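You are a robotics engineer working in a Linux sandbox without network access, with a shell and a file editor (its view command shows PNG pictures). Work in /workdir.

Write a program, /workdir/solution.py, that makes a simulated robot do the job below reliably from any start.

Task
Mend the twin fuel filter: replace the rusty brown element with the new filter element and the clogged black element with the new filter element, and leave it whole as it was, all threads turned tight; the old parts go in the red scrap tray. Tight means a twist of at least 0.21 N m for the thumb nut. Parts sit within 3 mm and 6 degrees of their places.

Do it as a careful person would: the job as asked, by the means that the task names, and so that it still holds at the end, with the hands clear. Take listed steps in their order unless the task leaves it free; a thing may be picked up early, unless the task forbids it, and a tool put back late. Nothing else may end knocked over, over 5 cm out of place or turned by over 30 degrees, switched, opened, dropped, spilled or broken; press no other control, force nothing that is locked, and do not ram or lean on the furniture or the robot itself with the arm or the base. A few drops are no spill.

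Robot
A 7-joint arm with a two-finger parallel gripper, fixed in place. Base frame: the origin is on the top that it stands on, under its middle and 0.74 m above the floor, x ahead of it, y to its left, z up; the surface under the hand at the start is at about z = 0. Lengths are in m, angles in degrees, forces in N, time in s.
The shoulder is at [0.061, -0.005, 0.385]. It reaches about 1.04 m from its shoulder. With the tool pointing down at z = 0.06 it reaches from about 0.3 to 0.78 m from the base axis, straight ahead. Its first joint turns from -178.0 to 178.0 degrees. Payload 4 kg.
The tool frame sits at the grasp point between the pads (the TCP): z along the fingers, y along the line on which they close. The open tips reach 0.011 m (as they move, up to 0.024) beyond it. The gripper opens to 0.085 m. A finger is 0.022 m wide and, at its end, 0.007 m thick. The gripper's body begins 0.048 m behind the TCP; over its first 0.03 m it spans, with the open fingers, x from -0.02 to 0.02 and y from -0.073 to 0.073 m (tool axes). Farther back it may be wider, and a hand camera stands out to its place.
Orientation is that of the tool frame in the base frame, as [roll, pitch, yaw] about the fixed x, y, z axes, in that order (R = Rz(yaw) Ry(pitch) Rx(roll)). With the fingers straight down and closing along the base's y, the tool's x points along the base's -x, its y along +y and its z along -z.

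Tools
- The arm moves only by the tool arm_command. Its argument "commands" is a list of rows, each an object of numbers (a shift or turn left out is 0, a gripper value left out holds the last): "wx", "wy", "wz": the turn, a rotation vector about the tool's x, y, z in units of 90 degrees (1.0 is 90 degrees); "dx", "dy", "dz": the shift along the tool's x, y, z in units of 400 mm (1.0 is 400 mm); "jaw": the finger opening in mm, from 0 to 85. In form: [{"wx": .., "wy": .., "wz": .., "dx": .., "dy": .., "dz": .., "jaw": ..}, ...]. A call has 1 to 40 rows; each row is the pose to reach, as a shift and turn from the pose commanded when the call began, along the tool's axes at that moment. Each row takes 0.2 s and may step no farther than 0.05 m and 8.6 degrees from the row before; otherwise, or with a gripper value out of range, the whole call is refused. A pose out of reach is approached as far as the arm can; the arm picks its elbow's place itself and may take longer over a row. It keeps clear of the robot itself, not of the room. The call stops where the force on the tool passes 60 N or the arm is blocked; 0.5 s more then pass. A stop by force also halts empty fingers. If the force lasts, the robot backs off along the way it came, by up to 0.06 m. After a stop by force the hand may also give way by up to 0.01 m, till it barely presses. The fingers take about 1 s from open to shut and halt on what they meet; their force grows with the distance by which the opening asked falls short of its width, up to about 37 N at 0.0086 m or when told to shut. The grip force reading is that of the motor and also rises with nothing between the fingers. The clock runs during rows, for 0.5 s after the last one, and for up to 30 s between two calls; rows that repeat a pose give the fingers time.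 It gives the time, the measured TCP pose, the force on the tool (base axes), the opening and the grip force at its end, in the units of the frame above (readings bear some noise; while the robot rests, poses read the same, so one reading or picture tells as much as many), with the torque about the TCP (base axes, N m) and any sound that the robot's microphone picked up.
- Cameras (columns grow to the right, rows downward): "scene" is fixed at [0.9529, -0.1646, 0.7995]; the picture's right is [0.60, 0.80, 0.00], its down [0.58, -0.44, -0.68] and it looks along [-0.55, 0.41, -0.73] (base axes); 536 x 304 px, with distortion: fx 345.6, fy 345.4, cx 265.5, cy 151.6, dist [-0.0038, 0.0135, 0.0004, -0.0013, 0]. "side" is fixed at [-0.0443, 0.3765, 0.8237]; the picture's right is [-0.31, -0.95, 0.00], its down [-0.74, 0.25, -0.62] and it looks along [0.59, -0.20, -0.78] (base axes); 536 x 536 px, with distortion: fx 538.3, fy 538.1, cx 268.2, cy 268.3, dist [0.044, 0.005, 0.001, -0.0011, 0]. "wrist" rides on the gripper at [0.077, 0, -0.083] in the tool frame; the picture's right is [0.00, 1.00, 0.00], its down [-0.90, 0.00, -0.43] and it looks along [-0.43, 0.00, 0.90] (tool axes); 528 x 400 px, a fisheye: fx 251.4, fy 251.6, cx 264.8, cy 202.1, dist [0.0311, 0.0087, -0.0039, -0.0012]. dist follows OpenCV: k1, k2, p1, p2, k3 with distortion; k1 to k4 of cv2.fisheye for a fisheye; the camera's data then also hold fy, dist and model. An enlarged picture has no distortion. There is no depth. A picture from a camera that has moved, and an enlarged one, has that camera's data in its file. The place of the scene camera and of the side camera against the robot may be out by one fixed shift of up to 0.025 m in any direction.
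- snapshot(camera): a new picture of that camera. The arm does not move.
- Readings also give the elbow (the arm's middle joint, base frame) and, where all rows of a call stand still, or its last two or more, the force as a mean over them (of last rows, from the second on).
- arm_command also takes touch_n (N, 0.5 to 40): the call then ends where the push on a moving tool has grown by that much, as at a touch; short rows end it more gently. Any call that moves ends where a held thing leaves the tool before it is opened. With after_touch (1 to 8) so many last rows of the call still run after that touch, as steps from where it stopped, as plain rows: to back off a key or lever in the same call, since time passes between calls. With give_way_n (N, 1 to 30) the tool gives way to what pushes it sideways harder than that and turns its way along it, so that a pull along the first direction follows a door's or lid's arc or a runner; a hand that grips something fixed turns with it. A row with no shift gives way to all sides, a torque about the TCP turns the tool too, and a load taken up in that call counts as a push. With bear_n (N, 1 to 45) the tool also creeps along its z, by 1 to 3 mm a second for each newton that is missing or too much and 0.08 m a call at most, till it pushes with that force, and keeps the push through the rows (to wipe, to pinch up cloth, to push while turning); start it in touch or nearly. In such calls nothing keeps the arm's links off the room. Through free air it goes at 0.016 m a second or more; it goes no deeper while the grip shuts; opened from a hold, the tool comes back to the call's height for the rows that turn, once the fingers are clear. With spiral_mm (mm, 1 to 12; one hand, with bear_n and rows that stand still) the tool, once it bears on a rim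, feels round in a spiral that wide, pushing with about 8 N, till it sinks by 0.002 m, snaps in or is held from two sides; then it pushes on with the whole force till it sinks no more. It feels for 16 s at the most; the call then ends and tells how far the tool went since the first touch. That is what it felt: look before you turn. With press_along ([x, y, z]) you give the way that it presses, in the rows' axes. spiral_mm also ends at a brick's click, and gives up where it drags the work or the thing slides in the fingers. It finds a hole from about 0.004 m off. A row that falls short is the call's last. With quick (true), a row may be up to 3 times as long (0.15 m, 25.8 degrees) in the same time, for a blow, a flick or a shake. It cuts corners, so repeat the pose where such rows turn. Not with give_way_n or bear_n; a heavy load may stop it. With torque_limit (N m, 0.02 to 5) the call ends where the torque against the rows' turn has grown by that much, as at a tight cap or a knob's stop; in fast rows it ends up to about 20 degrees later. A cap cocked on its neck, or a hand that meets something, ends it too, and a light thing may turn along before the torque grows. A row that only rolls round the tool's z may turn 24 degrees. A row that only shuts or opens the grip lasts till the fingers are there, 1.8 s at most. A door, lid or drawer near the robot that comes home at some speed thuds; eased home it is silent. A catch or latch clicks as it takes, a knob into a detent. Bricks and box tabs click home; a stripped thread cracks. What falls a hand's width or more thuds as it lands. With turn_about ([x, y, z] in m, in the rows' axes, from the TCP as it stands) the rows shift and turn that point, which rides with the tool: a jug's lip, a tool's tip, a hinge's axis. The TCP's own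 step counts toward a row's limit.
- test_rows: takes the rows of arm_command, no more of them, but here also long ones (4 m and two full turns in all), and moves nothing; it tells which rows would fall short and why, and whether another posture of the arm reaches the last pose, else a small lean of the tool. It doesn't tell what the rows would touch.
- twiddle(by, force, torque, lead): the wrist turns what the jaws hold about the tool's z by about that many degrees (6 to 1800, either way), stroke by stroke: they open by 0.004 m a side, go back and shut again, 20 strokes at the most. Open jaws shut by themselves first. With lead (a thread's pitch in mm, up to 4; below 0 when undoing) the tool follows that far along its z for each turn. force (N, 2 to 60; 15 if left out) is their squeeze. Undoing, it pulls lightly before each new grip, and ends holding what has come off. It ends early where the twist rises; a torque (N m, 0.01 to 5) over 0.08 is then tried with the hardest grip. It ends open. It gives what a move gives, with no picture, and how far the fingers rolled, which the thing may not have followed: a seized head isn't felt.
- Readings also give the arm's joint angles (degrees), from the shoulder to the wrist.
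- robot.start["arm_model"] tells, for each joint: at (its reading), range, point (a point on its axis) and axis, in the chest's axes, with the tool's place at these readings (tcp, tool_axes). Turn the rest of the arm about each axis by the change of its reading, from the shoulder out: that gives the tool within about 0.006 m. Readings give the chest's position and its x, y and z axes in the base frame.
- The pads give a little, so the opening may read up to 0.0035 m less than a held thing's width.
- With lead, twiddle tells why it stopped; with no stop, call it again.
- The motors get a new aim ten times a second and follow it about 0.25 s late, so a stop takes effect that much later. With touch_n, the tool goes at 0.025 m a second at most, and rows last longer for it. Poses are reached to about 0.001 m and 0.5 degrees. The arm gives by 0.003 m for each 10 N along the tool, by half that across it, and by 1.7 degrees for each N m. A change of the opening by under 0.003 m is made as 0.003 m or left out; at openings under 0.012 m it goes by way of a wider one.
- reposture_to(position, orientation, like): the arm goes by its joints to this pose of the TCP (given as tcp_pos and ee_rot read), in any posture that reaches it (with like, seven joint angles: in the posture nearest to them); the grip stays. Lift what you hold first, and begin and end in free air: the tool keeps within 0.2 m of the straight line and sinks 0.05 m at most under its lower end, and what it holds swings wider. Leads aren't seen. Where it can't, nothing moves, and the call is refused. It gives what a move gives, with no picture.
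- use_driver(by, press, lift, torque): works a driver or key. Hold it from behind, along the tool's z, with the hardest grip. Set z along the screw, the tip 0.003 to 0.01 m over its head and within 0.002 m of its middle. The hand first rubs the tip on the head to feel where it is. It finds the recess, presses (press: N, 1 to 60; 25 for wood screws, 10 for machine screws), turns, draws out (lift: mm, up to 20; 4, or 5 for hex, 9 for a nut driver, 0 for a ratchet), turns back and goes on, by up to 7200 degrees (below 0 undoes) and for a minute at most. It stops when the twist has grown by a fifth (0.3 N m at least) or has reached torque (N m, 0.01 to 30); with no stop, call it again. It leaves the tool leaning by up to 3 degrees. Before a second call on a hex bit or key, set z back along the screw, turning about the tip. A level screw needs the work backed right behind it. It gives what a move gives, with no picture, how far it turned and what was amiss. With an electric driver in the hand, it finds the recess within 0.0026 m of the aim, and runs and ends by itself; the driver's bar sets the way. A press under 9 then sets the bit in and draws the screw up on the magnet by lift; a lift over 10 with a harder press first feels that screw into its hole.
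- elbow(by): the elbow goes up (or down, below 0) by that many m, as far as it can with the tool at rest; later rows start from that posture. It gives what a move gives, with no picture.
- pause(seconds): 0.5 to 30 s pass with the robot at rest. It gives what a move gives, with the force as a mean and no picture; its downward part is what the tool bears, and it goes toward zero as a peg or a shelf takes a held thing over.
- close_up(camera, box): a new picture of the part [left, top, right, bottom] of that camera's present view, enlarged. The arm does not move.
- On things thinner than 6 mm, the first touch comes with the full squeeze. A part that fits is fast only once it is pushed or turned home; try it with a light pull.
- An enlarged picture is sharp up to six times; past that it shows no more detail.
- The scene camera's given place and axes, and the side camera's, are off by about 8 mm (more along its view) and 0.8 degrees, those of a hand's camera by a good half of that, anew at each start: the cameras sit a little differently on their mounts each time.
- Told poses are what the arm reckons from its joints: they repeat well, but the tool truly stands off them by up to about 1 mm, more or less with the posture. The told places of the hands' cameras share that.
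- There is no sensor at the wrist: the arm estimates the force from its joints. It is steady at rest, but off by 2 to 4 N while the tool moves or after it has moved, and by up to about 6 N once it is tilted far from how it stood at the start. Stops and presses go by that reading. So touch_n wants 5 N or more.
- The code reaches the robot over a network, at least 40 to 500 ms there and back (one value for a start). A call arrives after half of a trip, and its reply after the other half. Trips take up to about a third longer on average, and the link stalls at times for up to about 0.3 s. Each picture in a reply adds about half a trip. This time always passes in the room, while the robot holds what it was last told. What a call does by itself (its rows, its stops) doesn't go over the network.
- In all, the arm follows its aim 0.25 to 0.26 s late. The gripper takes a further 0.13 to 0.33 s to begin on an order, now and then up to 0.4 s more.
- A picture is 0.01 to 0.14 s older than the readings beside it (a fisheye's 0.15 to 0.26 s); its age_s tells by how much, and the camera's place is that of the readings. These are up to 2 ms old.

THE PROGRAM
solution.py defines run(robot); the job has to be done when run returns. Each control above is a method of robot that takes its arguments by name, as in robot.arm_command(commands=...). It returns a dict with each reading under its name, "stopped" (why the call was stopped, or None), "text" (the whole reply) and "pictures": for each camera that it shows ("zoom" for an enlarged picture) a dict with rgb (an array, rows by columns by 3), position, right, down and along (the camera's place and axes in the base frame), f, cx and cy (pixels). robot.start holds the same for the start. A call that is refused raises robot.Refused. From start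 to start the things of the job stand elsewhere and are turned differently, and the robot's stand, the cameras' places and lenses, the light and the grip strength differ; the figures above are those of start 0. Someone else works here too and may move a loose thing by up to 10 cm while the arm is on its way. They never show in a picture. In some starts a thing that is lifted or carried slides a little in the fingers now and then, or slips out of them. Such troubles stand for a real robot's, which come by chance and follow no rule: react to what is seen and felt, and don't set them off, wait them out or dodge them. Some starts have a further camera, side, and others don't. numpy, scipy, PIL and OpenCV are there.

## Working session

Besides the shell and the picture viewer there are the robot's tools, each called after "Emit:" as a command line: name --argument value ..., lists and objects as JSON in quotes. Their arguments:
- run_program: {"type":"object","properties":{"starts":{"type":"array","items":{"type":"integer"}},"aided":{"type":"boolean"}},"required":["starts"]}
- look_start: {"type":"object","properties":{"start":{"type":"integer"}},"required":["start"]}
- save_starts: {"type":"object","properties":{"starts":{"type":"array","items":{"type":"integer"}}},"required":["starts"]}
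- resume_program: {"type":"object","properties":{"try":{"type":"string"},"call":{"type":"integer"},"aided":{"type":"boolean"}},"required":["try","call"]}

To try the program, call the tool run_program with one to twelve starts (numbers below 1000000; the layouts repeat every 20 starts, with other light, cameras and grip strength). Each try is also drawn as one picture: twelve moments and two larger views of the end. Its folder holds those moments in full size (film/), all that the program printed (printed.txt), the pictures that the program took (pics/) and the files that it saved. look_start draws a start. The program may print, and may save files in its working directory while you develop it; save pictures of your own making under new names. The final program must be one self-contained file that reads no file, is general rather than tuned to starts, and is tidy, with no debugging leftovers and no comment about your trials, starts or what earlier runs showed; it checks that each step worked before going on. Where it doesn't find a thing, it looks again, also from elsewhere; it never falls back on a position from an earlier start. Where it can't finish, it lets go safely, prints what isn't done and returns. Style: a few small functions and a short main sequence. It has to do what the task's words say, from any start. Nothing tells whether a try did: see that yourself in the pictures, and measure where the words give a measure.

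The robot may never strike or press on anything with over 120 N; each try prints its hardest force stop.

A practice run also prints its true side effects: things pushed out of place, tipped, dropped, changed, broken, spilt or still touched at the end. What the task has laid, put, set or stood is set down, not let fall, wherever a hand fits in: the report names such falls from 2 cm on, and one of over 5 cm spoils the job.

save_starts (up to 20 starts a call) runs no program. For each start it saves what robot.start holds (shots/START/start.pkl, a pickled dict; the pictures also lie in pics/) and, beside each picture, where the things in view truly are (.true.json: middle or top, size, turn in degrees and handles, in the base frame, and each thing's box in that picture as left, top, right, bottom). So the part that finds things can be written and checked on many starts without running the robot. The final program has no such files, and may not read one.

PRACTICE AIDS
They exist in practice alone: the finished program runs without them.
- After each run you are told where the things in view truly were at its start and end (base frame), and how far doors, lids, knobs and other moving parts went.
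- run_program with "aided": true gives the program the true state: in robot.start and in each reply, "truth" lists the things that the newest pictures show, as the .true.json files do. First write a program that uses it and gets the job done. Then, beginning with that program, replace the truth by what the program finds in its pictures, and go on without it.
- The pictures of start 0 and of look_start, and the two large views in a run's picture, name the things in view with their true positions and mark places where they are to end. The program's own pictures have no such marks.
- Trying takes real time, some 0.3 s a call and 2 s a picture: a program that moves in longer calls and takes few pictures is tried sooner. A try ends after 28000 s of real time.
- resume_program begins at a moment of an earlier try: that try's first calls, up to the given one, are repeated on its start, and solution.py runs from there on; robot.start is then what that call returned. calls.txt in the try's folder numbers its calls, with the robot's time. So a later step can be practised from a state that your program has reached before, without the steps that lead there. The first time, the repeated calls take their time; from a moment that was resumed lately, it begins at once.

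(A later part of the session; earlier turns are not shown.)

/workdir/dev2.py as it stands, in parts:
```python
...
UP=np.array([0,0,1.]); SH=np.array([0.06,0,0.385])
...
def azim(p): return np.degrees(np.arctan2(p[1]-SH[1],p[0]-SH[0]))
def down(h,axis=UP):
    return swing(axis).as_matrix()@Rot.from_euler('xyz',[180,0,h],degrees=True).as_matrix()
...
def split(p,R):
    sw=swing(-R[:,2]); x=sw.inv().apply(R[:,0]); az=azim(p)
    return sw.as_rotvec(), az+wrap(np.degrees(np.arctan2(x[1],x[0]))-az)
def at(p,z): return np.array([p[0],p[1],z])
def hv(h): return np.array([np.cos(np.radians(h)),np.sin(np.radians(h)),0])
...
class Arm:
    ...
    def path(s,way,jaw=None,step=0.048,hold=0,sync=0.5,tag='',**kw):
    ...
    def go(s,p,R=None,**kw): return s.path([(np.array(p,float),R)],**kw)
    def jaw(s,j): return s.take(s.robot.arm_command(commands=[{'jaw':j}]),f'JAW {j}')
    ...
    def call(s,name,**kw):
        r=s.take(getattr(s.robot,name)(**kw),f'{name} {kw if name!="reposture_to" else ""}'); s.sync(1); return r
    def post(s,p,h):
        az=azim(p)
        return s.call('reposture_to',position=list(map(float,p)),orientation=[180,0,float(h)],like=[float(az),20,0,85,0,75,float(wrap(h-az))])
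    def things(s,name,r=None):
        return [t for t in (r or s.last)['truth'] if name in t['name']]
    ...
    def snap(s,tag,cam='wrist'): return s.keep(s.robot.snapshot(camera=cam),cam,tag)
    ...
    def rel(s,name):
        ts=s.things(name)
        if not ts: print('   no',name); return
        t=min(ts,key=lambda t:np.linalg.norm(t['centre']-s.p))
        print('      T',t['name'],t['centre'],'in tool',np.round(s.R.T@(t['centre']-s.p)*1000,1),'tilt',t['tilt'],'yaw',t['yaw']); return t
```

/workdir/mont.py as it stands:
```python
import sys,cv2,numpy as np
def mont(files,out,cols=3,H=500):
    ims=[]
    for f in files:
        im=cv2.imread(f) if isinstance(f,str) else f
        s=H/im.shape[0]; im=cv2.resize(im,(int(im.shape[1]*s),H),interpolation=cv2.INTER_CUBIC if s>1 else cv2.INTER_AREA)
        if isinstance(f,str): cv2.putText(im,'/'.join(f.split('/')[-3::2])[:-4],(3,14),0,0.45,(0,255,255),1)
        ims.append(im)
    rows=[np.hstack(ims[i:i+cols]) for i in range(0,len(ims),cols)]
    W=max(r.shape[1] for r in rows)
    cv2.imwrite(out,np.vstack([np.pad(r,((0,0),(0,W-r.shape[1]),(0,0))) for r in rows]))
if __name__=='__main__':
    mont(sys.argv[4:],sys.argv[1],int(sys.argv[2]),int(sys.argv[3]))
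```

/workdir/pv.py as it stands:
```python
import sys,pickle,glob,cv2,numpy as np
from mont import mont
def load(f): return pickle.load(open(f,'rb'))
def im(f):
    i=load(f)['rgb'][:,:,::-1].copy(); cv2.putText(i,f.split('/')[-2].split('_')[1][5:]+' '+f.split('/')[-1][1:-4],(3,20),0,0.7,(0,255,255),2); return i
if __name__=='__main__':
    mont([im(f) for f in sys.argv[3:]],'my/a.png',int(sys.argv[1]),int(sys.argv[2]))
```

```bash
cd /workdir && cat > lg.sh <<'EOF'
# usage: lg.sh dir from to
awk -v a=$2 -v b=$3 '/^#/{n=substr($1,2)+0} n>=a&&n<=b' $1/log.txt | sed -e "s/: the force on the tool changed by as much as was asked; the commanded pose now lies on the row's line, as far along as the tool got/ TOUCH/; s/  */ /g; s/, /,/g; s/filter //; s/in tool//; s/thumb //" | awk '/^ T/{printf "%s",$0;next}{printf "\n%s",$0}' | cut -c1-${4:-330}
echo
EOF
sh lg.sh runs/006_start0 9 32; sh lg.sh runs/006_start0 92 99;  sh lg.sh runs/006_start0 200 222
```

```text
#9 26.8s/18 GO 4r [434.0,205.0,186.0] | p[434.2,205.1,186.1] r[179.8,0.0,-91.5] F[0.9,-2.0,1.5] Tz0.16 w42.0 g0.1 q3,7=28,-98
#10 28.0s/18 GO 1r [434.0,205.0,186.0] | p[434.2,205.1,186.1] r[179.8,0.0,-91.4] F[1.0,-1.9,1.4] Tz0.16 w42.0 g0.1 q3,7=28,-98
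#11 29.9s/23 JAW 0 | p[434.0,205.1,186.1] r[179.8,0.0,-91.4] F[0.6,-1.9,1.8] Tz0.13 w28.8 g36.7 q3,7=28,-98
#12 39.0s/54 RAW cycle 24r | p[434.0,205.5,186.6] r[-179.9,-0.2,-91.4] F[0.0,0.2,0.5] Tz-0.09 w28.0 g37.0 q3,7=71,-68 T nut [0.434,0.205,0.168]  [ 0.4 0. 18.6] tilt 0 yaw -137.0
#13 48.0s/81 RAW cycle 24r | p[434.3,205.3,187.8] r[-179.8,0.0,-91.6] F[-1.0,0.1,1.4] Tz0.0 w28.0 g36.8 q3,7=70,-69 T nut [0.434,0.205,0.169]  [ 0.3 0.4 18.8] tilt 0 yaw 103.0
#14 56.7s/107 RAW cycle 24r | p[434.0,205.4,188.6] r[-179.7,0.2,-91.4] F[-0.9,0.8,2.1] Tz0.05 w28.0 g36.9 q3,7=68,-70 T nut [0.434,0.205,0.17]  [ 0.5 0.1 18.6] tilt 0 yaw -17.0
#15 65.7s/135 RAW cycle 24r | p[434.1,205.6,189.1] r[-180.0,-0.1,-91.5] F[1.5,-0.5,2.2] Tz-0.11 w28.0 g37.2 q3,7=69,-70 T nut [0.434,0.205,0.171]  [ 0.6 0.1 18.1] tilt 0 yaw -136.0
#16 74.5s/161 RAW cycle 24r | p[434.1,205.0,189.9] r[-179.7,0.1,-91.5] F[1.1,-0.6,1.3] Tz-0.13 w28.0 g36.6 q3,7=68,-70 T nut [0.434,0.205,0.172]  [ 0. 0.2 17.9] tilt 0 yaw 102.0
#17 83.4s/188 RAW cycle 24r | p[434.1,204.9,190.4] r[-179.7,0.0,-91.3] F[1.2,0.8,0.6] Tz-0.01 w28.0 g36.8 q3,7=68,-70 T nut [0.434,0.205,0.172]  [-0.1 0.2 18.4] tilt 0 yaw -17.0
#18 92.4s/218 RAW cycle 24r | p[434.0,205.2,191.5] r[-179.9,0.0,-91.4] F[-0.7,-1.4,0.1] Tz0.05 w28.0 g37.0 q3,7=71,-69 T nut [0.434,0.205,0.173]  [ 0.2 0. 18.5] tilt 0 yaw -137.0
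#19 101.4s/245 RAW cycle 24r | p[434.0,205.0,192.5] r[-179.9,-0.1,-91.5] F[-0.1,-0.4,1.2] Tz-0.1 w28.0 g37.0 q3,7=69,-70 T nut [0.434,0.205,0.174]  [-0. 0. 18.5] tilt 0 yaw 104.0
#20 105.7s/267 RAW undo 11r | p[433.4,205.0,193.2] r[179.9,0.1,148.9] F[-3.3,1.2,1.4] Tz-0.02 w28.0 g36.8 q3,7=-69,69 T nut [0.434,0.205,0.175]  [-0.5 0.3 18.2] tilt 0 yaw -16.0
#21 107.2s/274 GO 1r [434.1,205.0,199.5] {'touch_n': 6} | p[433.4,205.0,193.2] r[179.9,0.1,149.0] F[-0.6,0.4,1.5] Tz0.04 w28.0 g37.4 q3,7=-69,69 stopped in row 1 TOUCH T nut [0.434,0.205,0.175]  [-0.5 0.3 18.2] tilt 0 yaw -16.0
#22 108.5s/280 GO 1r [434.1,205.0,193.5] | p[433.5,205.0,193.2] r[-180.0,0.0,148.9] F[-2.7,-0.4,2.1] Tz0.02 w28.0 g36.4 q3,7=-69,69
#23 114.2s/290 RAW 13r | p[434.2,204.8,193.6] r[179.9,-0.3,-91.4] F[-2.0,-0.8,1.9] Tz0.1 w28.0 g36.6 q3,7=68,-72
#24 118.5s/312 RAW undo 11r | p[434.1,205.1,194.0] r[180.0,-0.2,149.1] F[-3.4,0.2,1.3] Tz0.08 w28.0 g37.1 q3,7=-66,71 T nut [0.434,0.205,0.176]  [-0. -0.1 18. ] tilt 0 yaw -136.0
#25 119.7s/318 GO 1r [433.8,205.0,200.2] {'touch_n': 6} | p[434.2,204.9,200.2] r[180.0,-0.1,148.7] F[-2.7,-1.6,0.6] Tz-0.09 w28.0 g37.4 q3,7=-67,71 T nut [0.434,0.205,0.182]  [ 0.2 -0. 18.2] tilt 0 yaw -136.0
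#26 121.2s/322 GO 2r [433.8,205.0,225.0] | p[434.8,205.2,226.0] r[179.8,0.0,148.6] F[-1.2,-0.1,1.6] Tz-0.14 w28.0 g36.7 q3,7=-69,73 T nut [0.435,0.205,0.207]  [-0.3 -0.1 19. ] tilt 0 yaw -136.0
#27 127.2s/330 GO 25r [480.0,-45.0,33.0] | p[481.0,-45.6,32.8] r[179.7,-0.1,0.2] F[-0.4,-0.6,-0.5] Tz0.11 w28.0 g36.5 q3,7=-17,-31 T nut [0.48,-0.046,0.014]  [-1. 0.3 18.8] tilt 0 yaw 76.0
#29 129.8s/333 GO 1r [480.0,-45.0,21.0] {'touch_n': 6} | p[479.0,-46.0,27.0] r[179.8,0.0,0.1] F[0.0,-1.1,-0.4] Tz0.0 w28.0 g36.4 q3,7=-16,-31 stopped in row 1 TOUCH
#30 131.5s/334 JAW 50 | p[479.8,-45.0,26.9] r[179.8,0.0,0.1] F[-0.2,-1.0,-0.2] Tz-0.08 w50.4 g0.0 q3,7=-16,-31 T nut [0.479,-0.046,0.009]  [-0.8 0.9 17.9] tilt 0 yaw 75.0
#31 133.0s/335 GO 2r [480.0,-45.0,87.0] | p[480.2,-44.5,87.5] r[179.8,-0.1,0.2] F[1.9,-2.0,2.4] Tz-0.12 w50.4 g0.0 q3,7=-22,-27


#92 319.5s/740 GO 11r [434.0,205.0,135.0] | p[433.2,205.4,134.5] r[-179.9,0.4,0.1] F[-0.3,-1.9,0.8] Tz0.11 w74.8 g0.1 q3,7=-32,-62
#93 321.2s/742 GO 1r [434.0,205.0,108.0] {'touch_n': 5} | p[433.7,205.2,128.7] r[-179.9,0.2,0.0] F[-0.1,-1.3,2.7] Tz0.01 w74.8 g0.1 q3,7=-31,-62 stopped in row 1 TOUCH
#94 322.4s/743 GO 1r [434.0,205.0,131.7] | p[434.1,204.8,131.9] r[179.9,-0.2,0.0] F[0.5,-1.5,1.2] Tz-0.09 w74.8 g0.0 q3,7=-31,-62
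#95 325.1s/746 JAW 0 | p[434.1,204.8,132.0] r[179.8,-0.2,0.0] F[0.6,-1.7,1.4] Tz-0.08 w56.0 g35.5 q3,7=-31,-62 T rusty brown element [0.434,0.205,0.094]  [-0.2 -0.3 38. ] tilt 0 yaw 0.0
#96 326.5s/749 GO 1r [434.0,204.9,141.8] {'touch_n': 30} | p[433.4,204.6,141.3] r[179.8,-0.1,0.0] F[-0.5,-1.5,-1.1] Tz-0.11 w56.0 g36.2 q3,7=-32,-62 T rusty brown element [0.434,0.204,0.103]  [ 0.5 0.5 38.3] tilt 0 yaw 0.0
#97 329.0s/752 GO 7r [433.7,204.8,261.7] | p[433.3,204.5,262.2] r[179.9,-0.2,0.0] F[0.3,0.0,0.0] Tz0.01 w56.0 g36.3 q3,7=-42,-52 T rusty brown element [0.434,0.204,0.224]  [ 0.6 0.4 38.2] tilt 0 yaw 0.0
#98 331.3s/754 GO 6r [630.0,255.0,256.7] | p[630.8,254.7,256.6] r[179.9,-0.1,-45.0] F[-0.7,-0.6,-0.7] Tz-0.06 w56.0 g36.0 q3,7=-26,-80
#99 332.8s/756 GO 2r [650.0,265.0,171.7] | p[650.7,266.1,172.1] r[-179.8,-0.2,-44.8] F[0.9,0.1,-0.1] Tz-0.07 w56.0 g35.8 q3,7=-23,-80


#201 542.5s/963 GO 4r [479.0,-46.0,27.5] | p[479.3,-45.3,27.0] r[180.0,0.1,0.1] F[-0.2,-0.2,0.6] Tz-0.01 w50.4 g0.2 q3,7=-10,-18
#203 545.4s/965 JAW 0 | p[479.3,-45.4,27.5] r[180.0,0.0,0.1] F[-0.1,-0.1,0.3] Tz-0.01 w28.0 g37.1 q3,7=-10,-18 T nut [0.479,-0.046,0.009]  [-0.3 0.6 18.5] tilt 0 yaw 75.0
#204 551.7s/972 GO 26r [434.0,205.0,210.0] | p[433.1,204.9,210.4] r[179.9,0.0,148.9] F[-0.3,-0.5,-1.3] Tz0.06 w28.0 g36.9 q3,7=-60,77 T nut [0.434,0.205,0.191]  [-0.7 0.5 19.4] tilt 0 yaw -136.0 T nut [0.434,0.205,0.192]  [-0.7 0.5 18.4] tilt 0 yaw -136.0
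#206 553.8s/975 GO 1r [433.6,205.0,210.2] | p[433.4,204.8,210.8] r[179.9,0.0,148.9] F[-0.3,-0.6,-1.2] Tz0.07 w28.0 g36.4 q3,7=-60,77 T nut [0.434,0.205,0.192]  [-0.4 0.4 18.8] tilt 0 yaw -136.0
#207 555.9s/979 GO 1r [433.6,205.0,190.0] {'touch_n': 6} | p[433.9,204.8,194.0] r[179.9,0.0,148.9] F[1.6,-0.4,1.5] Tz0.17 w28.0 g37.0 q3,7=-58,76 stopped in row 1 TOUCH T nut [0.434,0.205,0.175]  [ 0. 0.2 19. ] tilt 0 yaw -136.0
#208 560.2s/1000 RAW do 11r {'torque_limit': 0.2} | p[434.3,204.6,193.1] r[-179.7,0.1,-91.6] F[4.2,-3.7,-3.3] Tz0.1 w28.0 g36.3 q3,7=68,-71 T nut [0.434,0.205,0.174]  [-0.4 0.4 19.1] tilt 0 yaw -16.0
#209 566.1s/1009 RAW 13r | p[433.7,204.9,193.0] r[-179.9,0.0,148.9] F[0.4,0.0,0.2] Tz0.14 w28.0 g36.6 q3,7=-66,71 T nut [0.434,0.205,0.174]  [-0.2 0.3 19. ] tilt 0 yaw -16.0
#210 570.4s/1028 RAW do 11r {'torque_limit': 0.2} | p[434.1,204.6,192.3] r[-179.8,0.1,-91.6] F[1.9,-2.6,-0.1] Tz0.06 w28.0 g36.9 q3,7=69,-70 T nut [0.434,0.205,0.173]  [-0.4 0.2 19.3] tilt 0 yaw 103.0
#211 576.4s/1039 RAW 13r | p[433.6,204.7,191.9] r[179.7,-0.2,148.9] F[0.5,-1.0,-1.0] Tz-0.09 w28.0 g37.1 q3,7=-69,69 T nut [0.434,0.205,0.173]  [-0.3 0.4 18.9] tilt 0 yaw 103.0
#212 578.5s/1048 RAW do 11r {'torque_limit': 0.2} | p[434.1,205.0,192.1] r[-180.0,-0.3,95.2] F[1.5,-0.4,-0.7] Tz-0.04 w28.0 g36.1 q3,7=-32,42 stopped in row 3: the torque grew by the amount asked; the commanded pose is now the measured one T nut [0.434,0.205,0.173]  [-0.1 -0.1 19.1] tilt 0 yaw 50.0
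#213 580.1s/1054 pause {'seconds': 0.5} | p[434.1,205.0,192.1] r[-180.0,-0.3,95.2] F[1.2,-0.4,-0.5] Tz-0.06 w28.0 g36.2 q3,7=-32,42
#214 581.8s/1058 JAW 38 | p[434.1,205.0,192.0] r[180.0,-0.3,95.7] F[1.2,-0.7,-0.8] Tz-0.07 w38.4 g0.0 q3,7=-32,42
#215 583.7s/1059 GO 4r [434.1,205.0,192.1] | p[434.3,204.8,192.2] r[-179.8,-0.3,69.1] F[0.7,0.7,2.6] Tz-0.04 w38.4 g0.1 q3,7=-25,22
#216 585.4s/1062 JAW 0 | p[434.2,204.8,192.2] r[-179.8,-0.3,69.2] F[0.4,0.8,2.9] Tz-0.08 w28.4 g36.5 q3,7=-25,22 T nut [0.434,0.205,0.173]  [ 0. -0.2 19.2] tilt 0 yaw 50.0
#217 586.7s/1070 RAW 1r | p[434.2,204.8,192.2] r[-179.7,-0.3,67.1] F[1.2,0.5,1.7] Tz-0.04 w28.4 g37.1 q3,7=-24,20 T nut [0.434,0.205,0.173]  [ 0. -0.2 19.2] tilt 0 yaw 48.0
#218 587.9s/1075 RAW 1r | p[434.2,204.8,192.2] r[-179.8,-0.2,65.0] F[0.4,0.6,1.9] Tz-0.01 w28.4 g36.7 q3,7=-24,18 T nut [0.434,0.205,0.173]  [ 0. -0.2 19.2] tilt 0 yaw 46.0
#219 589.1s/1080 RAW 1r | p[434.2,204.9,192.2] r[-179.8,-0.2,62.9] F[0.6,0.1,1.6] Tz0.03 w28.4 g37.6 q3,7=-23,17 T nut [0.434,0.205,0.173]  [-0.1 -0.2 19.2] tilt 0 yaw 44.0
#220 590.4s/1085 RAW 1r | p[434.2,204.8,192.2] r[-179.8,-0.2,61.1] F[1.1,-0.3,1.5] Tz0.04 w28.4 g36.6 q3,7=-23,16 T nut [0.434,0.205,0.173]  [ 0. -0.2 19.2] tilt 0 yaw 43.0
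#221 591.6s/1090 RAW 1r | p[434.2,204.8,192.2] r[-179.7,-0.2,58.9] F[1.3,0.6,1.6] Tz-0.05 w28.4 g36.7 q3,7=-22,14 T nut [0.434,0.205,0.173]  [ 0. -0.2 19.2] tilt 0 yaw 40.0
#222 592.8s/1096 RAW 1r | p[434.2,204.9,192.1] r[-179.9,-0.2,49.2] F[2.2,-0.5,1.3] Tz-0.19 w28.4 g37.0 q3,7=-19,6 T nut [0.434,0.205,0.173]  [-0.1 -0.2 19.1] tilt 0 yaw 31.0
```

```bash
cd /workdir && f(){ sed -e 's/ p\[[0-9.-]*,[0-9.-]*,/ z[/; s/ r\[[0-9.-]*,[0-9.-]*,/ h[/; s/q3,7=[0-9,-]*//; s/\/[0-9]* / /; s/; the commanded pose is now the measured one//'; }; sh lg.sh runs/006_start5 221 244 | f; n=$(grep -n 'pause' runs/006_start14/log.txt | head -1 | sed 's/.*#\([0-9]*\) .*/\1/'); sh lg.sh runs/006_start14 $((n-1)) $((n+10)) | f; echo; for s in 7 10 11 16; do echo == $s; grep -E 'stopped|sound|heard|left|reach' runs/006_start$s/log.txt | grep -v 'as much as was asked' | grep -v 'torque grew' | sed 's/|.*q3,7=[0-9,-]*//' | cut -c1-260 | head -6; done
```

```text
#221 607.6s RAW do 13r {'torque_limit': 0.2} | z[188.2] h[-168.8] F[0.1,-0.5,-1.7] Tz0.0 w28.7 g40.2  T nut [0.516,-0.156,0.169]  [ 0.5 -0.5 19.2] tilt 0 yaw -174.0
#222 614.0s RAW 15r | z[188.1] h[131.3] F[0.8,0.7,0.6] Tz-0.08 w28.7 g40.2  T nut [0.516,-0.156,0.169]  [-0.3 -0.5 19.1] tilt 0 yaw -175.0
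#223 621.9s RAW do 13r {'torque_limit': 0.2} | z[187.1] h[-168.8] F[0.0,0.4,-0.8] Tz0.03 w28.7 g40.3  T nut [0.516,-0.156,0.168]  [ 0.4 -0.8 19.1] tilt 0 yaw -115.0
#224 628.6s RAW 15r | z[187.5] h[131.1] F[1.4,3.2,-1.3] Tz-0.05 w28.7 g39.0  T nut [0.516,-0.156,0.168]  [-0.1 -0.5 19.5] tilt 0 yaw -115.0
#225 630.3s RAW do 13r {'torque_limit': 0.2} | z[187.2] h[64.6] F[2.7,0.9,-0.5] Tz-0.28 w28.7 g39.3  stopped in row 4: the torque grew by the amount asked T nut [0.516,-0.156,0.167]  [-0.6 -0. 20.2] tilt 0 yaw 178.0
#226 631.6s pause {'seconds': 0.5} | z[187.2] h[64.9] F[2.0,0.8,-0.4] Tz-0.16 w28.7 g39.6 
#227 632.9s JAW 38 | z[187.2] h[65.0] F[1.9,1.1,-1.0] Tz-0.09 w37.6 g0.1 
#228 635.0s GO 6r [516.3,-155.5,187.2] | z[187.1] h[21.0] F[0.8,-0.2,-1.0] Tz0.0 w37.6 g0.1 
#229 636.5s JAW 0 | z[187.0] h[21.1] F[-0.2,0.5,-1.5] Tz0.11 w28.7 g39.7  T nut [0.516,-0.156,0.167]  [-0.7 0.3 20. ] tilt 0 yaw 178.0
#230 637.4s RAW 1r | z[186.9] h[19.5] F[1.1,1.8,-1.2] Tz0.21 w28.7 g40.2  T nut [0.516,-0.156,0.167]  [-0.7 0.3 19.9] tilt 0 yaw 176.0
#231 638.3s RAW 1r | z[186.9] h[17.6] F[1.3,0.8,-1.0] Tz0.08 w28.4 g39.7  T nut [0.516,-0.156,0.167]  [-1. 0.4 19.9] tilt 0 yaw 176.0
#232 639.2s RAW 1r | z[186.9] h[15.0] F[0.6,4.0,-1.7] Tz0.02 w28.4 g39.7  T nut [0.516,-0.156,0.167]  [-0.5 0.4 19.9] tilt 0 yaw 176.0
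#233 640.1s RAW 1r | z[186.9] h[13.4] F[0.4,-0.5,-1.1] Tz0.25 w28.1 g39.2  T nut [0.516,-0.156,0.167]  [-0.2 0.4 19.9] tilt 0 yaw 176.0
#234 641.0s RAW 1r | z[186.9] h[11.6] F[0.5,2.2,-1.1] Tz0.1 w28.1 g39.8  T nut [0.516,-0.156,0.167]  [-0.2 0.5 19.9] tilt 0 yaw 175.0
#235 641.9s RAW 1r | z[186.9] h[1.4] F[0.8,3.2,-1.3] Tz0.26 w28.1 g39.7  T nut [0.516,-0.156,0.167]  [-0.1 0.5 19.9] tilt 0 yaw 166.0
#236 642.9s RAW 1r | z[186.9] h[-8.4] F[2.4,1.0,-2.0] Tz0.31 w28.1 g40.3  T nut [0.516,-0.156,0.167]  [-0.1 0.6 19.9] tilt 0 yaw 157.0
#237 643.8s RAW 1r | z[186.8] h[-18.0] F[-0.1,2.3,-2.7] Tz0.26 w28.1 g40.1  T nut [0.516,-0.156,0.167]  [ 0.1 0.6 19.8] tilt 0 yaw 148.0
#238 644.7s RAW 1r | z[186.8] h[-27.9] F[0.9,-0.2,-2.7] Tz0.49 w28.1 g39.5  T nut [0.516,-0.156,0.167]  [ 0.1 0.6 19.8] tilt 0 yaw 139.0
#239 645.6s RAW 1r | z[186.8] h[-37.9] F[1.3,0.3,-2.4] Tz0.56 w28.4 g39.4  T nut [0.516,-0.156,0.167]  [ 0.1 0.6 19.8] tilt 0 yaw 130.0
#240 646.5s RAW 1r | z[186.8] h[-48.1] F[-0.1,1.8,-2.2] Tz0.48 w28.7 g39.4  T nut [0.516,-0.156,0.167]  [ 0.1 0.6 19.8] tilt 0 yaw 125.0
#241 647.5s RAW 1r | z[186.7] h[-58.4] F[0.8,1.0,-2.3] Tz0.31 w28.7 g39.7  T nut [0.516,-0.156,0.167]  [ 0. 0.6 19.7] tilt 0 yaw 125.0
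#242 648.4s RAW 1r | z[186.8] h[-68.6] F[-0.1,2.5,-2.0] Tz0.22 w28.1 g39.3  T nut [0.516,-0.156,0.167]  [-0.2 0.5 19.8] tilt 0 yaw 125.0
#243 649.3s RAW 1r | z[186.8] h[-78.0] F[0.6,1.7,-1.3] Tz0.46 w28.7 g39.5  T nut [0.516,-0.156,0.167]  [-0.1 0.4 19.8] tilt 0 yaw 125.0
#244 650.6s JAW 40 | z[186.8] h[-79.1] F[0.1,2.3,-1.7] Tz-0.06 w39.6 g0.1  T nut [0.516,-0.156,0.167]  [-0.1 0.5 19.8] tilt 0 yaw 125.0


#193 495.4s RAW do 13r {'torque_limit': 0.2} | z[187.1] h[-92.4] F[-0.6,-0.1,0.8] Tz0.07 w28.0 g39.8  stopped in row 13: the torque grew by the amount asked T nut [0.384,0.205,0.168]  [-0.2 -0.6 19.1] tilt 0 yaw -47.0
#194 496.6s pause {'seconds': 0.5} | z[187.1] h[-92.4] F[-0.7,-0.2,0.9] Tz0.08 w28.0 g39.8 
#195 497.8s JAW 38 | z[187.1] h[-92.4] F[-0.8,-0.4,0.7] Tz0.09 w38.5 g0.2 
#196 502.8s GO 22r [383.4,204.8,187.1] | z[187.4] h[72.4] F[-0.3,0.2,0.3] Tz0.05 w38.5 g0.0 
#197 504.3s JAW 0 | z[187.4] h[72.6] F[-0.1,0.3,0.4] Tz0.07 w28.7 g39.7  T nut [0.384,0.205,0.168]  [ 0.2 0.4 19.4] tilt 0 yaw -47.0
#198 505.1s RAW 1r | z[187.4] h[70.6] F[-0.2,-0.2,0.0] Tz-0.02 w28.7 g39.8  T nut [0.384,0.205,0.168]  [ 0.3 0.4 19.4] tilt 0 yaw -49.0
#199 505.9s RAW 1r | z[187.4] h[68.4] F[-0.2,-0.3,0.1] Tz0.02 w28.7 g40.1  T nut [0.384,0.205,0.168]  [ 0.3 0.4 19.4] tilt 0 yaw -52.0
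#200 506.8s RAW 1r | z[187.4] h[66.6] F[-0.2,-0.8,-0.4] Tz0.03 w28.7 g40.0  T nut [0.384,0.205,0.168]  [ 0.3 0.4 19.4] tilt 0 yaw -53.0
#201 507.6s RAW 1r | z[187.4] h[64.6] F[0.1,-0.7,-0.5] Tz0.02 w28.7 g40.1  T nut [0.384,0.205,0.168]  [ 0.3 0.4 19.4] tilt 0 yaw -55.0
#202 508.4s RAW 1r | z[187.4] h[62.3] F[-0.7,-0.8,-0.3] Tz0.05 w28.7 g39.7  T nut [0.384,0.205,0.168]  [ 0.3 0.3 19.4] tilt 0 yaw -58.0
#203 509.3s RAW 1r | z[187.3] h[52.5] F[-0.1,-0.7,0.9] Tz0.15 w28.7 g39.9  T nut [0.384,0.205,0.168]  [ 0.4 0.3 19.3] tilt 0 yaw -67.0
#204 510.1s RAW 1r | z[187.3] h[42.4] F[-1.0,-0.8,0.1] Tz0.05 w28.7 g40.0  T nut [0.384,0.205,0.168]  [ 0.4 0.1 19.3] tilt 0 yaw -78.0


== 7
#61 236.8s/647 GO  3r [380.4, 255.0, 220.0]   stopped in row 3: the held thing left the tool; the commanded pose is now the measured one
#74 255.6s/687 GO  8r [400.0, 95.0, 31.0]   stops so far: 1, the hardest at 157 N stopped in row 8: the force on the tool passed its limit at 157 N (the readings are from after the stop); the commanded pose is now the measured one
#78 260.4s/705 GO  2r [400.0, 95.0, 85.0]   stops so far: 2, the hardest at 157 N stopped in row 2: the force on the tool passed its limit at 71 N (the readings are from after the stop); the commanded pose is now the measured one
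#84 268.9s/716 GO  9r [500.0, 95.0, 31.0]   stops so far: 3, the hardest at 157 N stopped in row 7: the force on the tool passed its limit at 84 N (the readings are from after the stop); the commanded pose is now the measured one
#88 273.5s/734 GO  3r [500.0, 95.0, 85.0]   stops so far: 4, the hardest at 157 N stopped in row 3: the force on the tool passed its limit at 78 N (the readings are from after the stop); the commanded pose is now the measured one
#148 366.3s/825 GO  13r [400.0, 95.0, 85.0]   stops so far: 5, the hardest at 157 N stopped in row 13: the force on the tool passed its limit at 83 N (the readings are from after the stop); the commanded pose is now the measured one
== 10
#73 275.0s/679 GO  5r [433.7, 254.8, 225.0]   stopped in row 5: the held thing left the tool; the commanded pose is now the measured one
== 11
#208 459.6s/952 GO  30r [526.0, 255.0, 210.0]   stopped in row 5: the held thing left the tool; the commanded pose is now the measured one
== 16
#163 403.5s/861 RAW  2r {'bear_n': 8, 'spiral_mm': 4}  the tool went since the first touch: [-0.0026, -0.0025, -0.03] stopped in row 2: it sank and bears again, or is held from two sides; the commanded pose is now the measured one
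#203 498.0s/1082 RAW  2r {'bear_n': 8, 'spiral_mm': 4}  the tool went since the first touch: [-0.0067, -0.0011, -0.0063] stopped in row 2: it sank and bears again, or is held from two sides; the commanded pose is now the measured one
#243 592.1s/1356 RAW  18r   heard: thud
```

```bash
cd /workdir && f(){ sed -e 's/ r\[[0-9.-]*,[0-9.-]*,/ h[/; s/q3,7=[0-9,-]*//; s/\/[0-9]* / /; s/; the commanded pose is now the measured one//;s/Tz[0-9.-]* //'; }; sh lg.sh runs/006_start7 60 61 | f;  sh lg.sh runs/006_start10 72 73 | f; sh lg.sh runs/006_start11 207 208 | f; echo; for s in 0 4 5 7 10 11 12 13 14 15 16 17; do echo "== $s"; python3 - <<EOF
import glob,pickle,numpy as np
o=[]
for f in sorted(glob.glob('runs/006_start$s/v*_held_*')+glob.glob('runs/006_start$s/v*_over_*')):
    d=pickle.load(open(f,'rb')); n=d['tag'].split('_')[1].rstrip('01')
    ts=[t for t in d['truth'] if n in t['name']]
    if not ts: continue
    t=min(ts,key=lambda t:np.linalg.norm(t['centre']-d['tcp']))
    o.append(f"{d['tag'][0]}{d['tag'][4:9]}:{','.join(str(int(round(x))) for x in d['R'].T@(t['centre']-d['tcp'])*1000)}/{t['tilt']}")
print(' '.join(o))
EOF
done
```

```text
#60 235.4s JAW 0 | p[380.9,254.7,169.9] h[-0.2] F[0.2,-0.4,-0.4] w26.0 g34.0  T clamp bar [0.381,0.254,0.155]  [ 0.1 0.6 14.9] tilt 0 yaw 0.0
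#61 236.8s GO 3r [380.4,255.0,220.0] | p[380.2,254.6,220.5] h[-0.2] F[0.9,-0.3,-0.2] w0.0 g14.6  stopped in row 3: the held thing left the tool T clamp bar [0.38,0.255,0.155]  [-0.2 -0.5 65.5] tilt 0 yaw -1.0


#72 273.0s JAW 0 | p[433.8,254.7,141.2] h[-0.1] F[0.5,0.8,-0.3] w56.0 g41.1  T bowl [0.434,0.255,0.134]  [ 0.2 -0.3 7.2] tilt 0 yaw 0.0
#73 275.0s GO 5r [433.7,254.8,225.0] | p[433.8,254.8,225.4] h[-0.1] F[0.3,2.0,-1.3] w36.8 g0.8  stopped in row 5: the held thing left the tool T bowl [0.433,0.255,0.134]  [-0.8 -0. 91.4] tilt 0 yaw 0.0


#207 458.1s JAW 0 | p[541.6,5.1,27.7] h[0.0] F[0.6,0.2,0.3] w28.0 g44.2  T nut [0.541,0.005,0.009]  [-0.7 0. 18.7] tilt 0 yaw 45.0
#208 459.6s GO 30r [526.0,255.0,210.0] | p[541.1,4.7,186.9] h[0.0] F[1.5,0.4,-0.5] w0.0 g35.7  stopped in row 5: the held thing left the tool T nut [0.58,0.076,0.009]  [ 38.3 -71.9 177.8] tilt 180 yaw -101.0
Traceback (most recent call last):
 File "solution.py",line 115,in run
 try: job(robot)
 ~~~^^^^^^^
 File "solution.py",line 101,in job
 insert('nut',f'nut{k}',ST[k],0.21,0.194,down(h))
 ~~~~~~^^^^^^^^^^^^^^^^^^^^^^^^^^^^^^^^^^^^^^^^^^
 File "solution.py",line 44,in insert
 if a.w<0.01: raise RuntimeError('lost')
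 ^^^^^^^^^^^^^^^^^^^^^^^^^^
RuntimeError: lost


== 0
h_nut0:-1,-1,18/0 h_nut1:-1,0,18/0 h_bar:1,0,15/0 h_bowl:0,0,8/0 h_bowl:-1,0,9/0 h_rust:0,0,38/0 h_clog:1,0,39/0 o_new0:0,0,38/0 h_new1:0,0,37/3 o_new1:1,1,37/0 o_bowl:-1,0,8/0 o_bowl:0,1,9/0 o_bar:1,1,22/0 o_nut0:-1,1,18/0 o_nut1:1,0,18/0
== 4
h_nut0:154,-133,58/0 h_nut1:-1,0,19/0 h_bar:0,1,15/1 h_bowl:1,0,7/19 h_bowl:-1,0,8/0 h_rust:1,0,38/0 h_clog:0,0,38/0 o_new0:0,1,37/0 o_new1:0,1,38/0 o_bowl:1,1,8/0 o_bowl:-1,1,8/0 o_bar:-1,0,25/0 o_nut0:-1,0,23/0 o_nut1:0,0,18/0
== 5
h_nut0:-1,0,18/0 h_nut1:-1,0,18/0 h_bar:0,1,15/1 h_bowl:0,0,8/0 h_bowl:0,0,8/0 h_rust:1,1,38/0 h_clog:0,1,38/0 o_new0:1,0,38/0 o_new1:0,0,38/0 o_bowl:1,1,8/0 o_bowl:1,1,9/0 o_bar:1,1,22/0 o_nut0:-1,0,19/0 o_nut1:-1,0,19/0
== 7
h_nut0:0,0,19/0 h_nut1:0,1,19/0 h_bar:-181,-249,-125/0 h_bowl:0,0,-17/15 h_bowl:-7,-15,62/5 h_rust:90,309,-19/5 h_clog:64,214,-21/5 o_new0:0,0,17/0 o_new1:0,1,16/0
== 10
h_nut0:0,0,27/0 h_nut1:-1,0,21/0 h_bar:0,0,17/0 h_bowl:26,-160,-104/0 h_bowl:0,0,8/0 h_rust:0,0,39/0 h_clog:0,1,39/1 o_new0:1,0,39/0 o_new1:1,0,38/0 o_bowl:1,0,8/0 o_bowl:0,0,8/0 o_bar:0,1,22/0 o_nut0:1,0,18/0 o_nut1:1,-1,19/0
== 11
h_nut0:0,0,19/0 h_nut1:0,-1,18/0 h_bar:0,0,18/0 h_bowl:0,0,8/0 h_bowl:-1,0,8/0 h_rust:0,1,38/0 h_clog:-1,0,38/0 o_new0:0,0,38/0 o_new1:-1,0,38/0 o_bowl:0,0,9/0 o_bowl:1,0,8/0 o_bar:1,0,21/1 o_nut0:1,0,19/0
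== 12
h_nut0:-1,0,19/0 h_nut1:0,0,20/0 h_bar:-1,1,15/0 h_bowl:0,1,9/0 h_bowl:0,1,8/0 h_rust:0,1,39/0 h_clog:0,0,39/0 o_new0:1,1,38/0 o_new1:0,1,38/0 o_bowl:1,1,9/0 o_bowl:1,1,8/0 o_bar:0,1,21/0 o_nut0:-1,0,19/0 o_nut1:-1,0,18/0
== 13
h_nut0:1,-2,18/0 h_nut1:0,-1,19/0 h_bar:0,-1,15/0 h_bowl:0,-1,7/0 h_bowl:-1,-1,8/0 h_rust:-2,0,39/0 h_clog:-2,0,40/0 h_new0:-1,-1,39/3 o_new0:1,0,39/0 o_new1:0,0,38/0 o_bowl:1,-1,9/0 o_bowl:1,0,8/0 o_bar:1,-1,22/0 o_nut0:0,1,19/0 o_nut1:-1,0,19/1
== 14
h_nut0:0,1,21/1 h_nut1:0,1,19/0 h_bar:1,0,18/0 h_bowl:0,0,8/0 h_bowl:-1,0,8/0 h_rust:-1,0,38/0 h_clog:1,0,39/0 o_new0:0,1,38/0 o_new1:0,1,38/0 o_bowl:0,1,8/0 o_bowl:1,0,8/0 o_bar:0,0,22/0 o_nut0:-1,-1,19/0 o_nut1:-1,0,19/0
== 15
h_nut0:1,-1,19/0 h_nut1:1,-1,18/1 h_bar:-1,-1,15/0 h_bowl:0,0,8/0 h_bowl:0,0,8/0 h_rust:0,0,38/1 h_clog:0,0,37/0 o_new0:0,-1,38/0 o_new1:0,-1,38/0 o_bowl:0,0,9/0 o_bowl:-2,-1,8/0 o_bar:-1,0,22/0 o_nut0:0,1,19/0 o_nut1:0,0,18/0
== 16
h_nut0:2,1,19/0 h_nut1:2,1,18/0 h_bar:1,0,15/0 h_bowl:1,1,7/0 h_bowl:1,0,8/0 h_rust:0,-1,37/1 h_clog:1,-1,38/1 o_new0:1,0,38/0 o_new1:0,0,37/1 o_bowl:1,0,8/0 o_bowl:-1,0,8/0 o_bar:0,0,22/1 o_nut0:-2,1,19/1 o_nut1:-3,1,19/1
== 17
h_nut0:-1,0,18/0 h_nut1:0,0,18/0 h_bar:0,0,15/0 h_bowl:-1,0,7/0 h_bowl:-1,0,7/0 h_rust:0,0,39/1 h_clog:0,0,37/0 o_new0:0,-1,38/0 o_new1:-1,0,38/0 o_bowl:1,1,8/0 o_bowl:0,0,9/0 o_bar:1,0,21/0 o_nut0:0,0,19/0 o_nut1:0,-1,18/0
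```

```bash
cd /workdir && python3 pv.py 6 320 $(ls runs/006_start5/v*{cal1,held_nut0,parked_nut0,studs_bar,held_bar,parked_bar,studs_bowl,held_bowl0,parked_bowl0,studs_old,held_rusty,held_clogged,parked_clogged,studs_bare,open_new0,over_new0,studs_new1,open_bowl0,over_bowl0,open_bar,over_bar,open_nut0,over_nut0,studs_end}.pkl)
```

```text
(no output)
```

View /workdir/my/a.png

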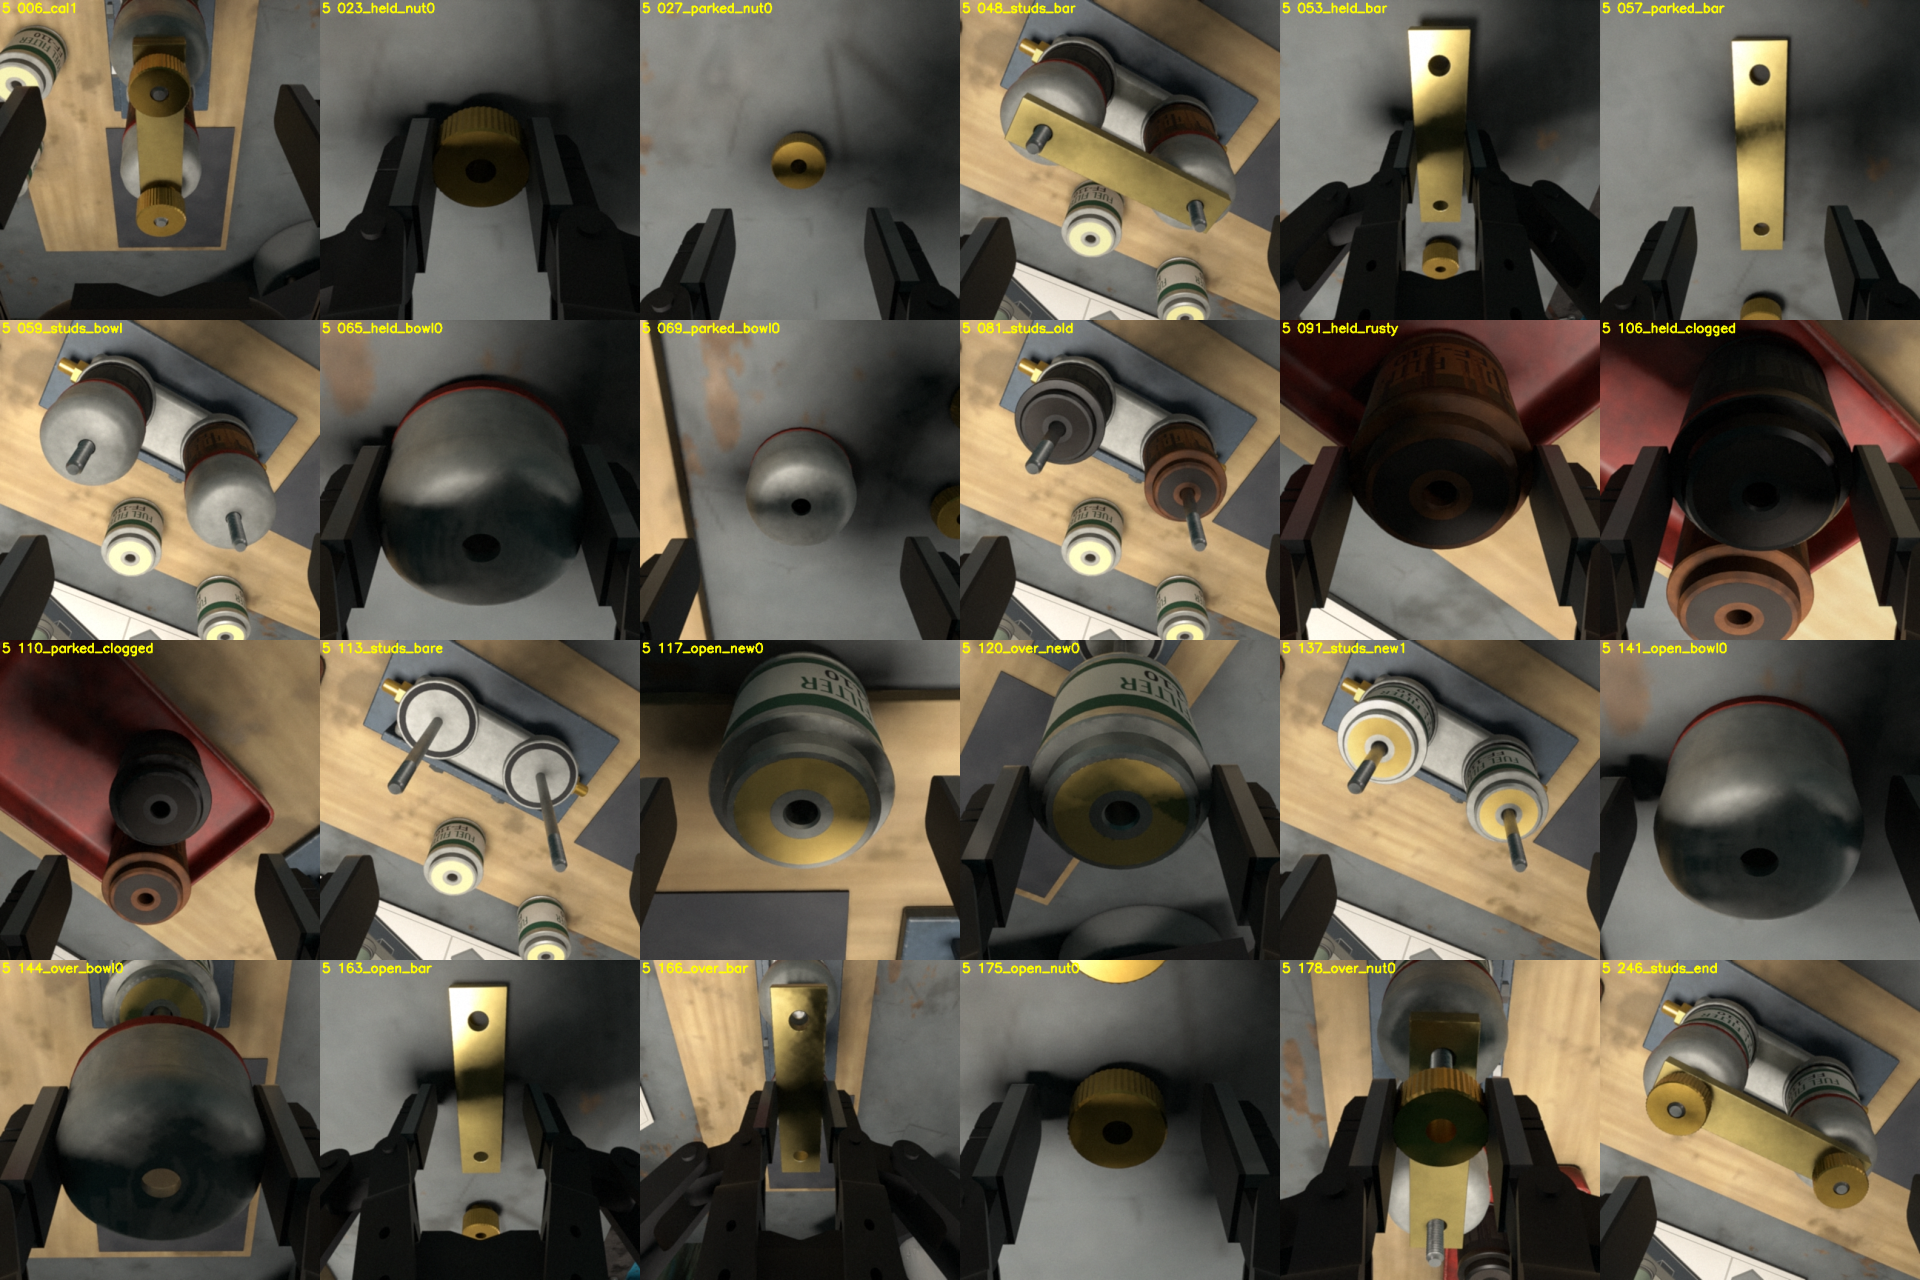

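```bash
cd /workdir && cp solution.py exp_full_aided.py && cat > solution.py <<'EOF'
import sys,os,time,traceback; sys.path.insert(0,'/workdir')
from dev2 import *
LEAN=0
def job(robot):
    a=Arm(robot)
    bar=a.things('clamp bar')[0]; C=at(bar['centre'],0); yaw=bar['yaw']; U=hv(yaw); V=hv(yaw+90)
    P=np.array(max(a.things('new'),key=lambda t:np.linalg.norm(t['centre']-C))['centre'])
    a.post(at(P,0.3),azim(P))
    for k in range(10):
        lean=LEAN if k else 0
        R=down(yaw+(90 if k==0 else -45 if not lean else 45))@Rot.from_euler('y',lean,degrees=True).as_matrix()
        off=0.038*UP if not lean else 0.011*UP-R@[0.003,0,0.005]
        a.path([(P+off+0.06*UP,R),(P+off,R)],jaw=75); a.jaw(0); a.snap('g'); a.rel('new')
        Q=C-0.2*V+(0.05+0.15*(k%2))*U
        R=down(yaw+(-45 if not LEAN else 45))@Rot.from_euler('y',lean,degrees=True).as_matrix()
        for p,r,st in [(a.ap+0.03*UP,None,0.015),(at(P,0.26),None,0.04),(at(Q,0.26),R,0.04),(Q+off+0.036*UP,R,0.04)]:
            res=a.go(p,r,step=st); a.rel('new')
            if res['stopped']: break
        else:
            a.go(Q+off+0.02*UP,touch_n=6)
        a.jaw(80); a.go(a.ap+0.06*UP); a.snap('after'); t=a.rel('new'); P=np.array(t['centre'])
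        if t['tilt']>5: a.call('pause',seconds=3); a.rel('new'); break
def run(robot):
    out=sys.stdout; sys.stdout=open('log.txt','w',buffering=1)
    try: job(robot)
    except Exception as e:
        traceback.print_exc(file=sys.stdout); print('FAILED',repr(e)[:200],file=out)
    sys.stdout=out
EOF
cat > slid.py <<'EOF'
import sys,re
for d in sys.argv[1:]:
    o=[]
    for l in open(d+'/log.txt'):
        if 'JAW 0' in l: o.append(' | ')
        if 'left the tool' in l: o.append('LEFT')
        if 'heard' in l: o.append('THUD')
        m=re.search(r'in tool \[(.*)\] tilt (\d+)',l)
        if m:
            v=[float(x) for x in m.group(1).split()]
            o.append(f"{v[2]:.0f}"+(f"/t{m.group(2)}" if int(m.group(2))>1 else ''))
    print(d[-8:],' '.join(o))
EOF
```

```text
(no output)
```

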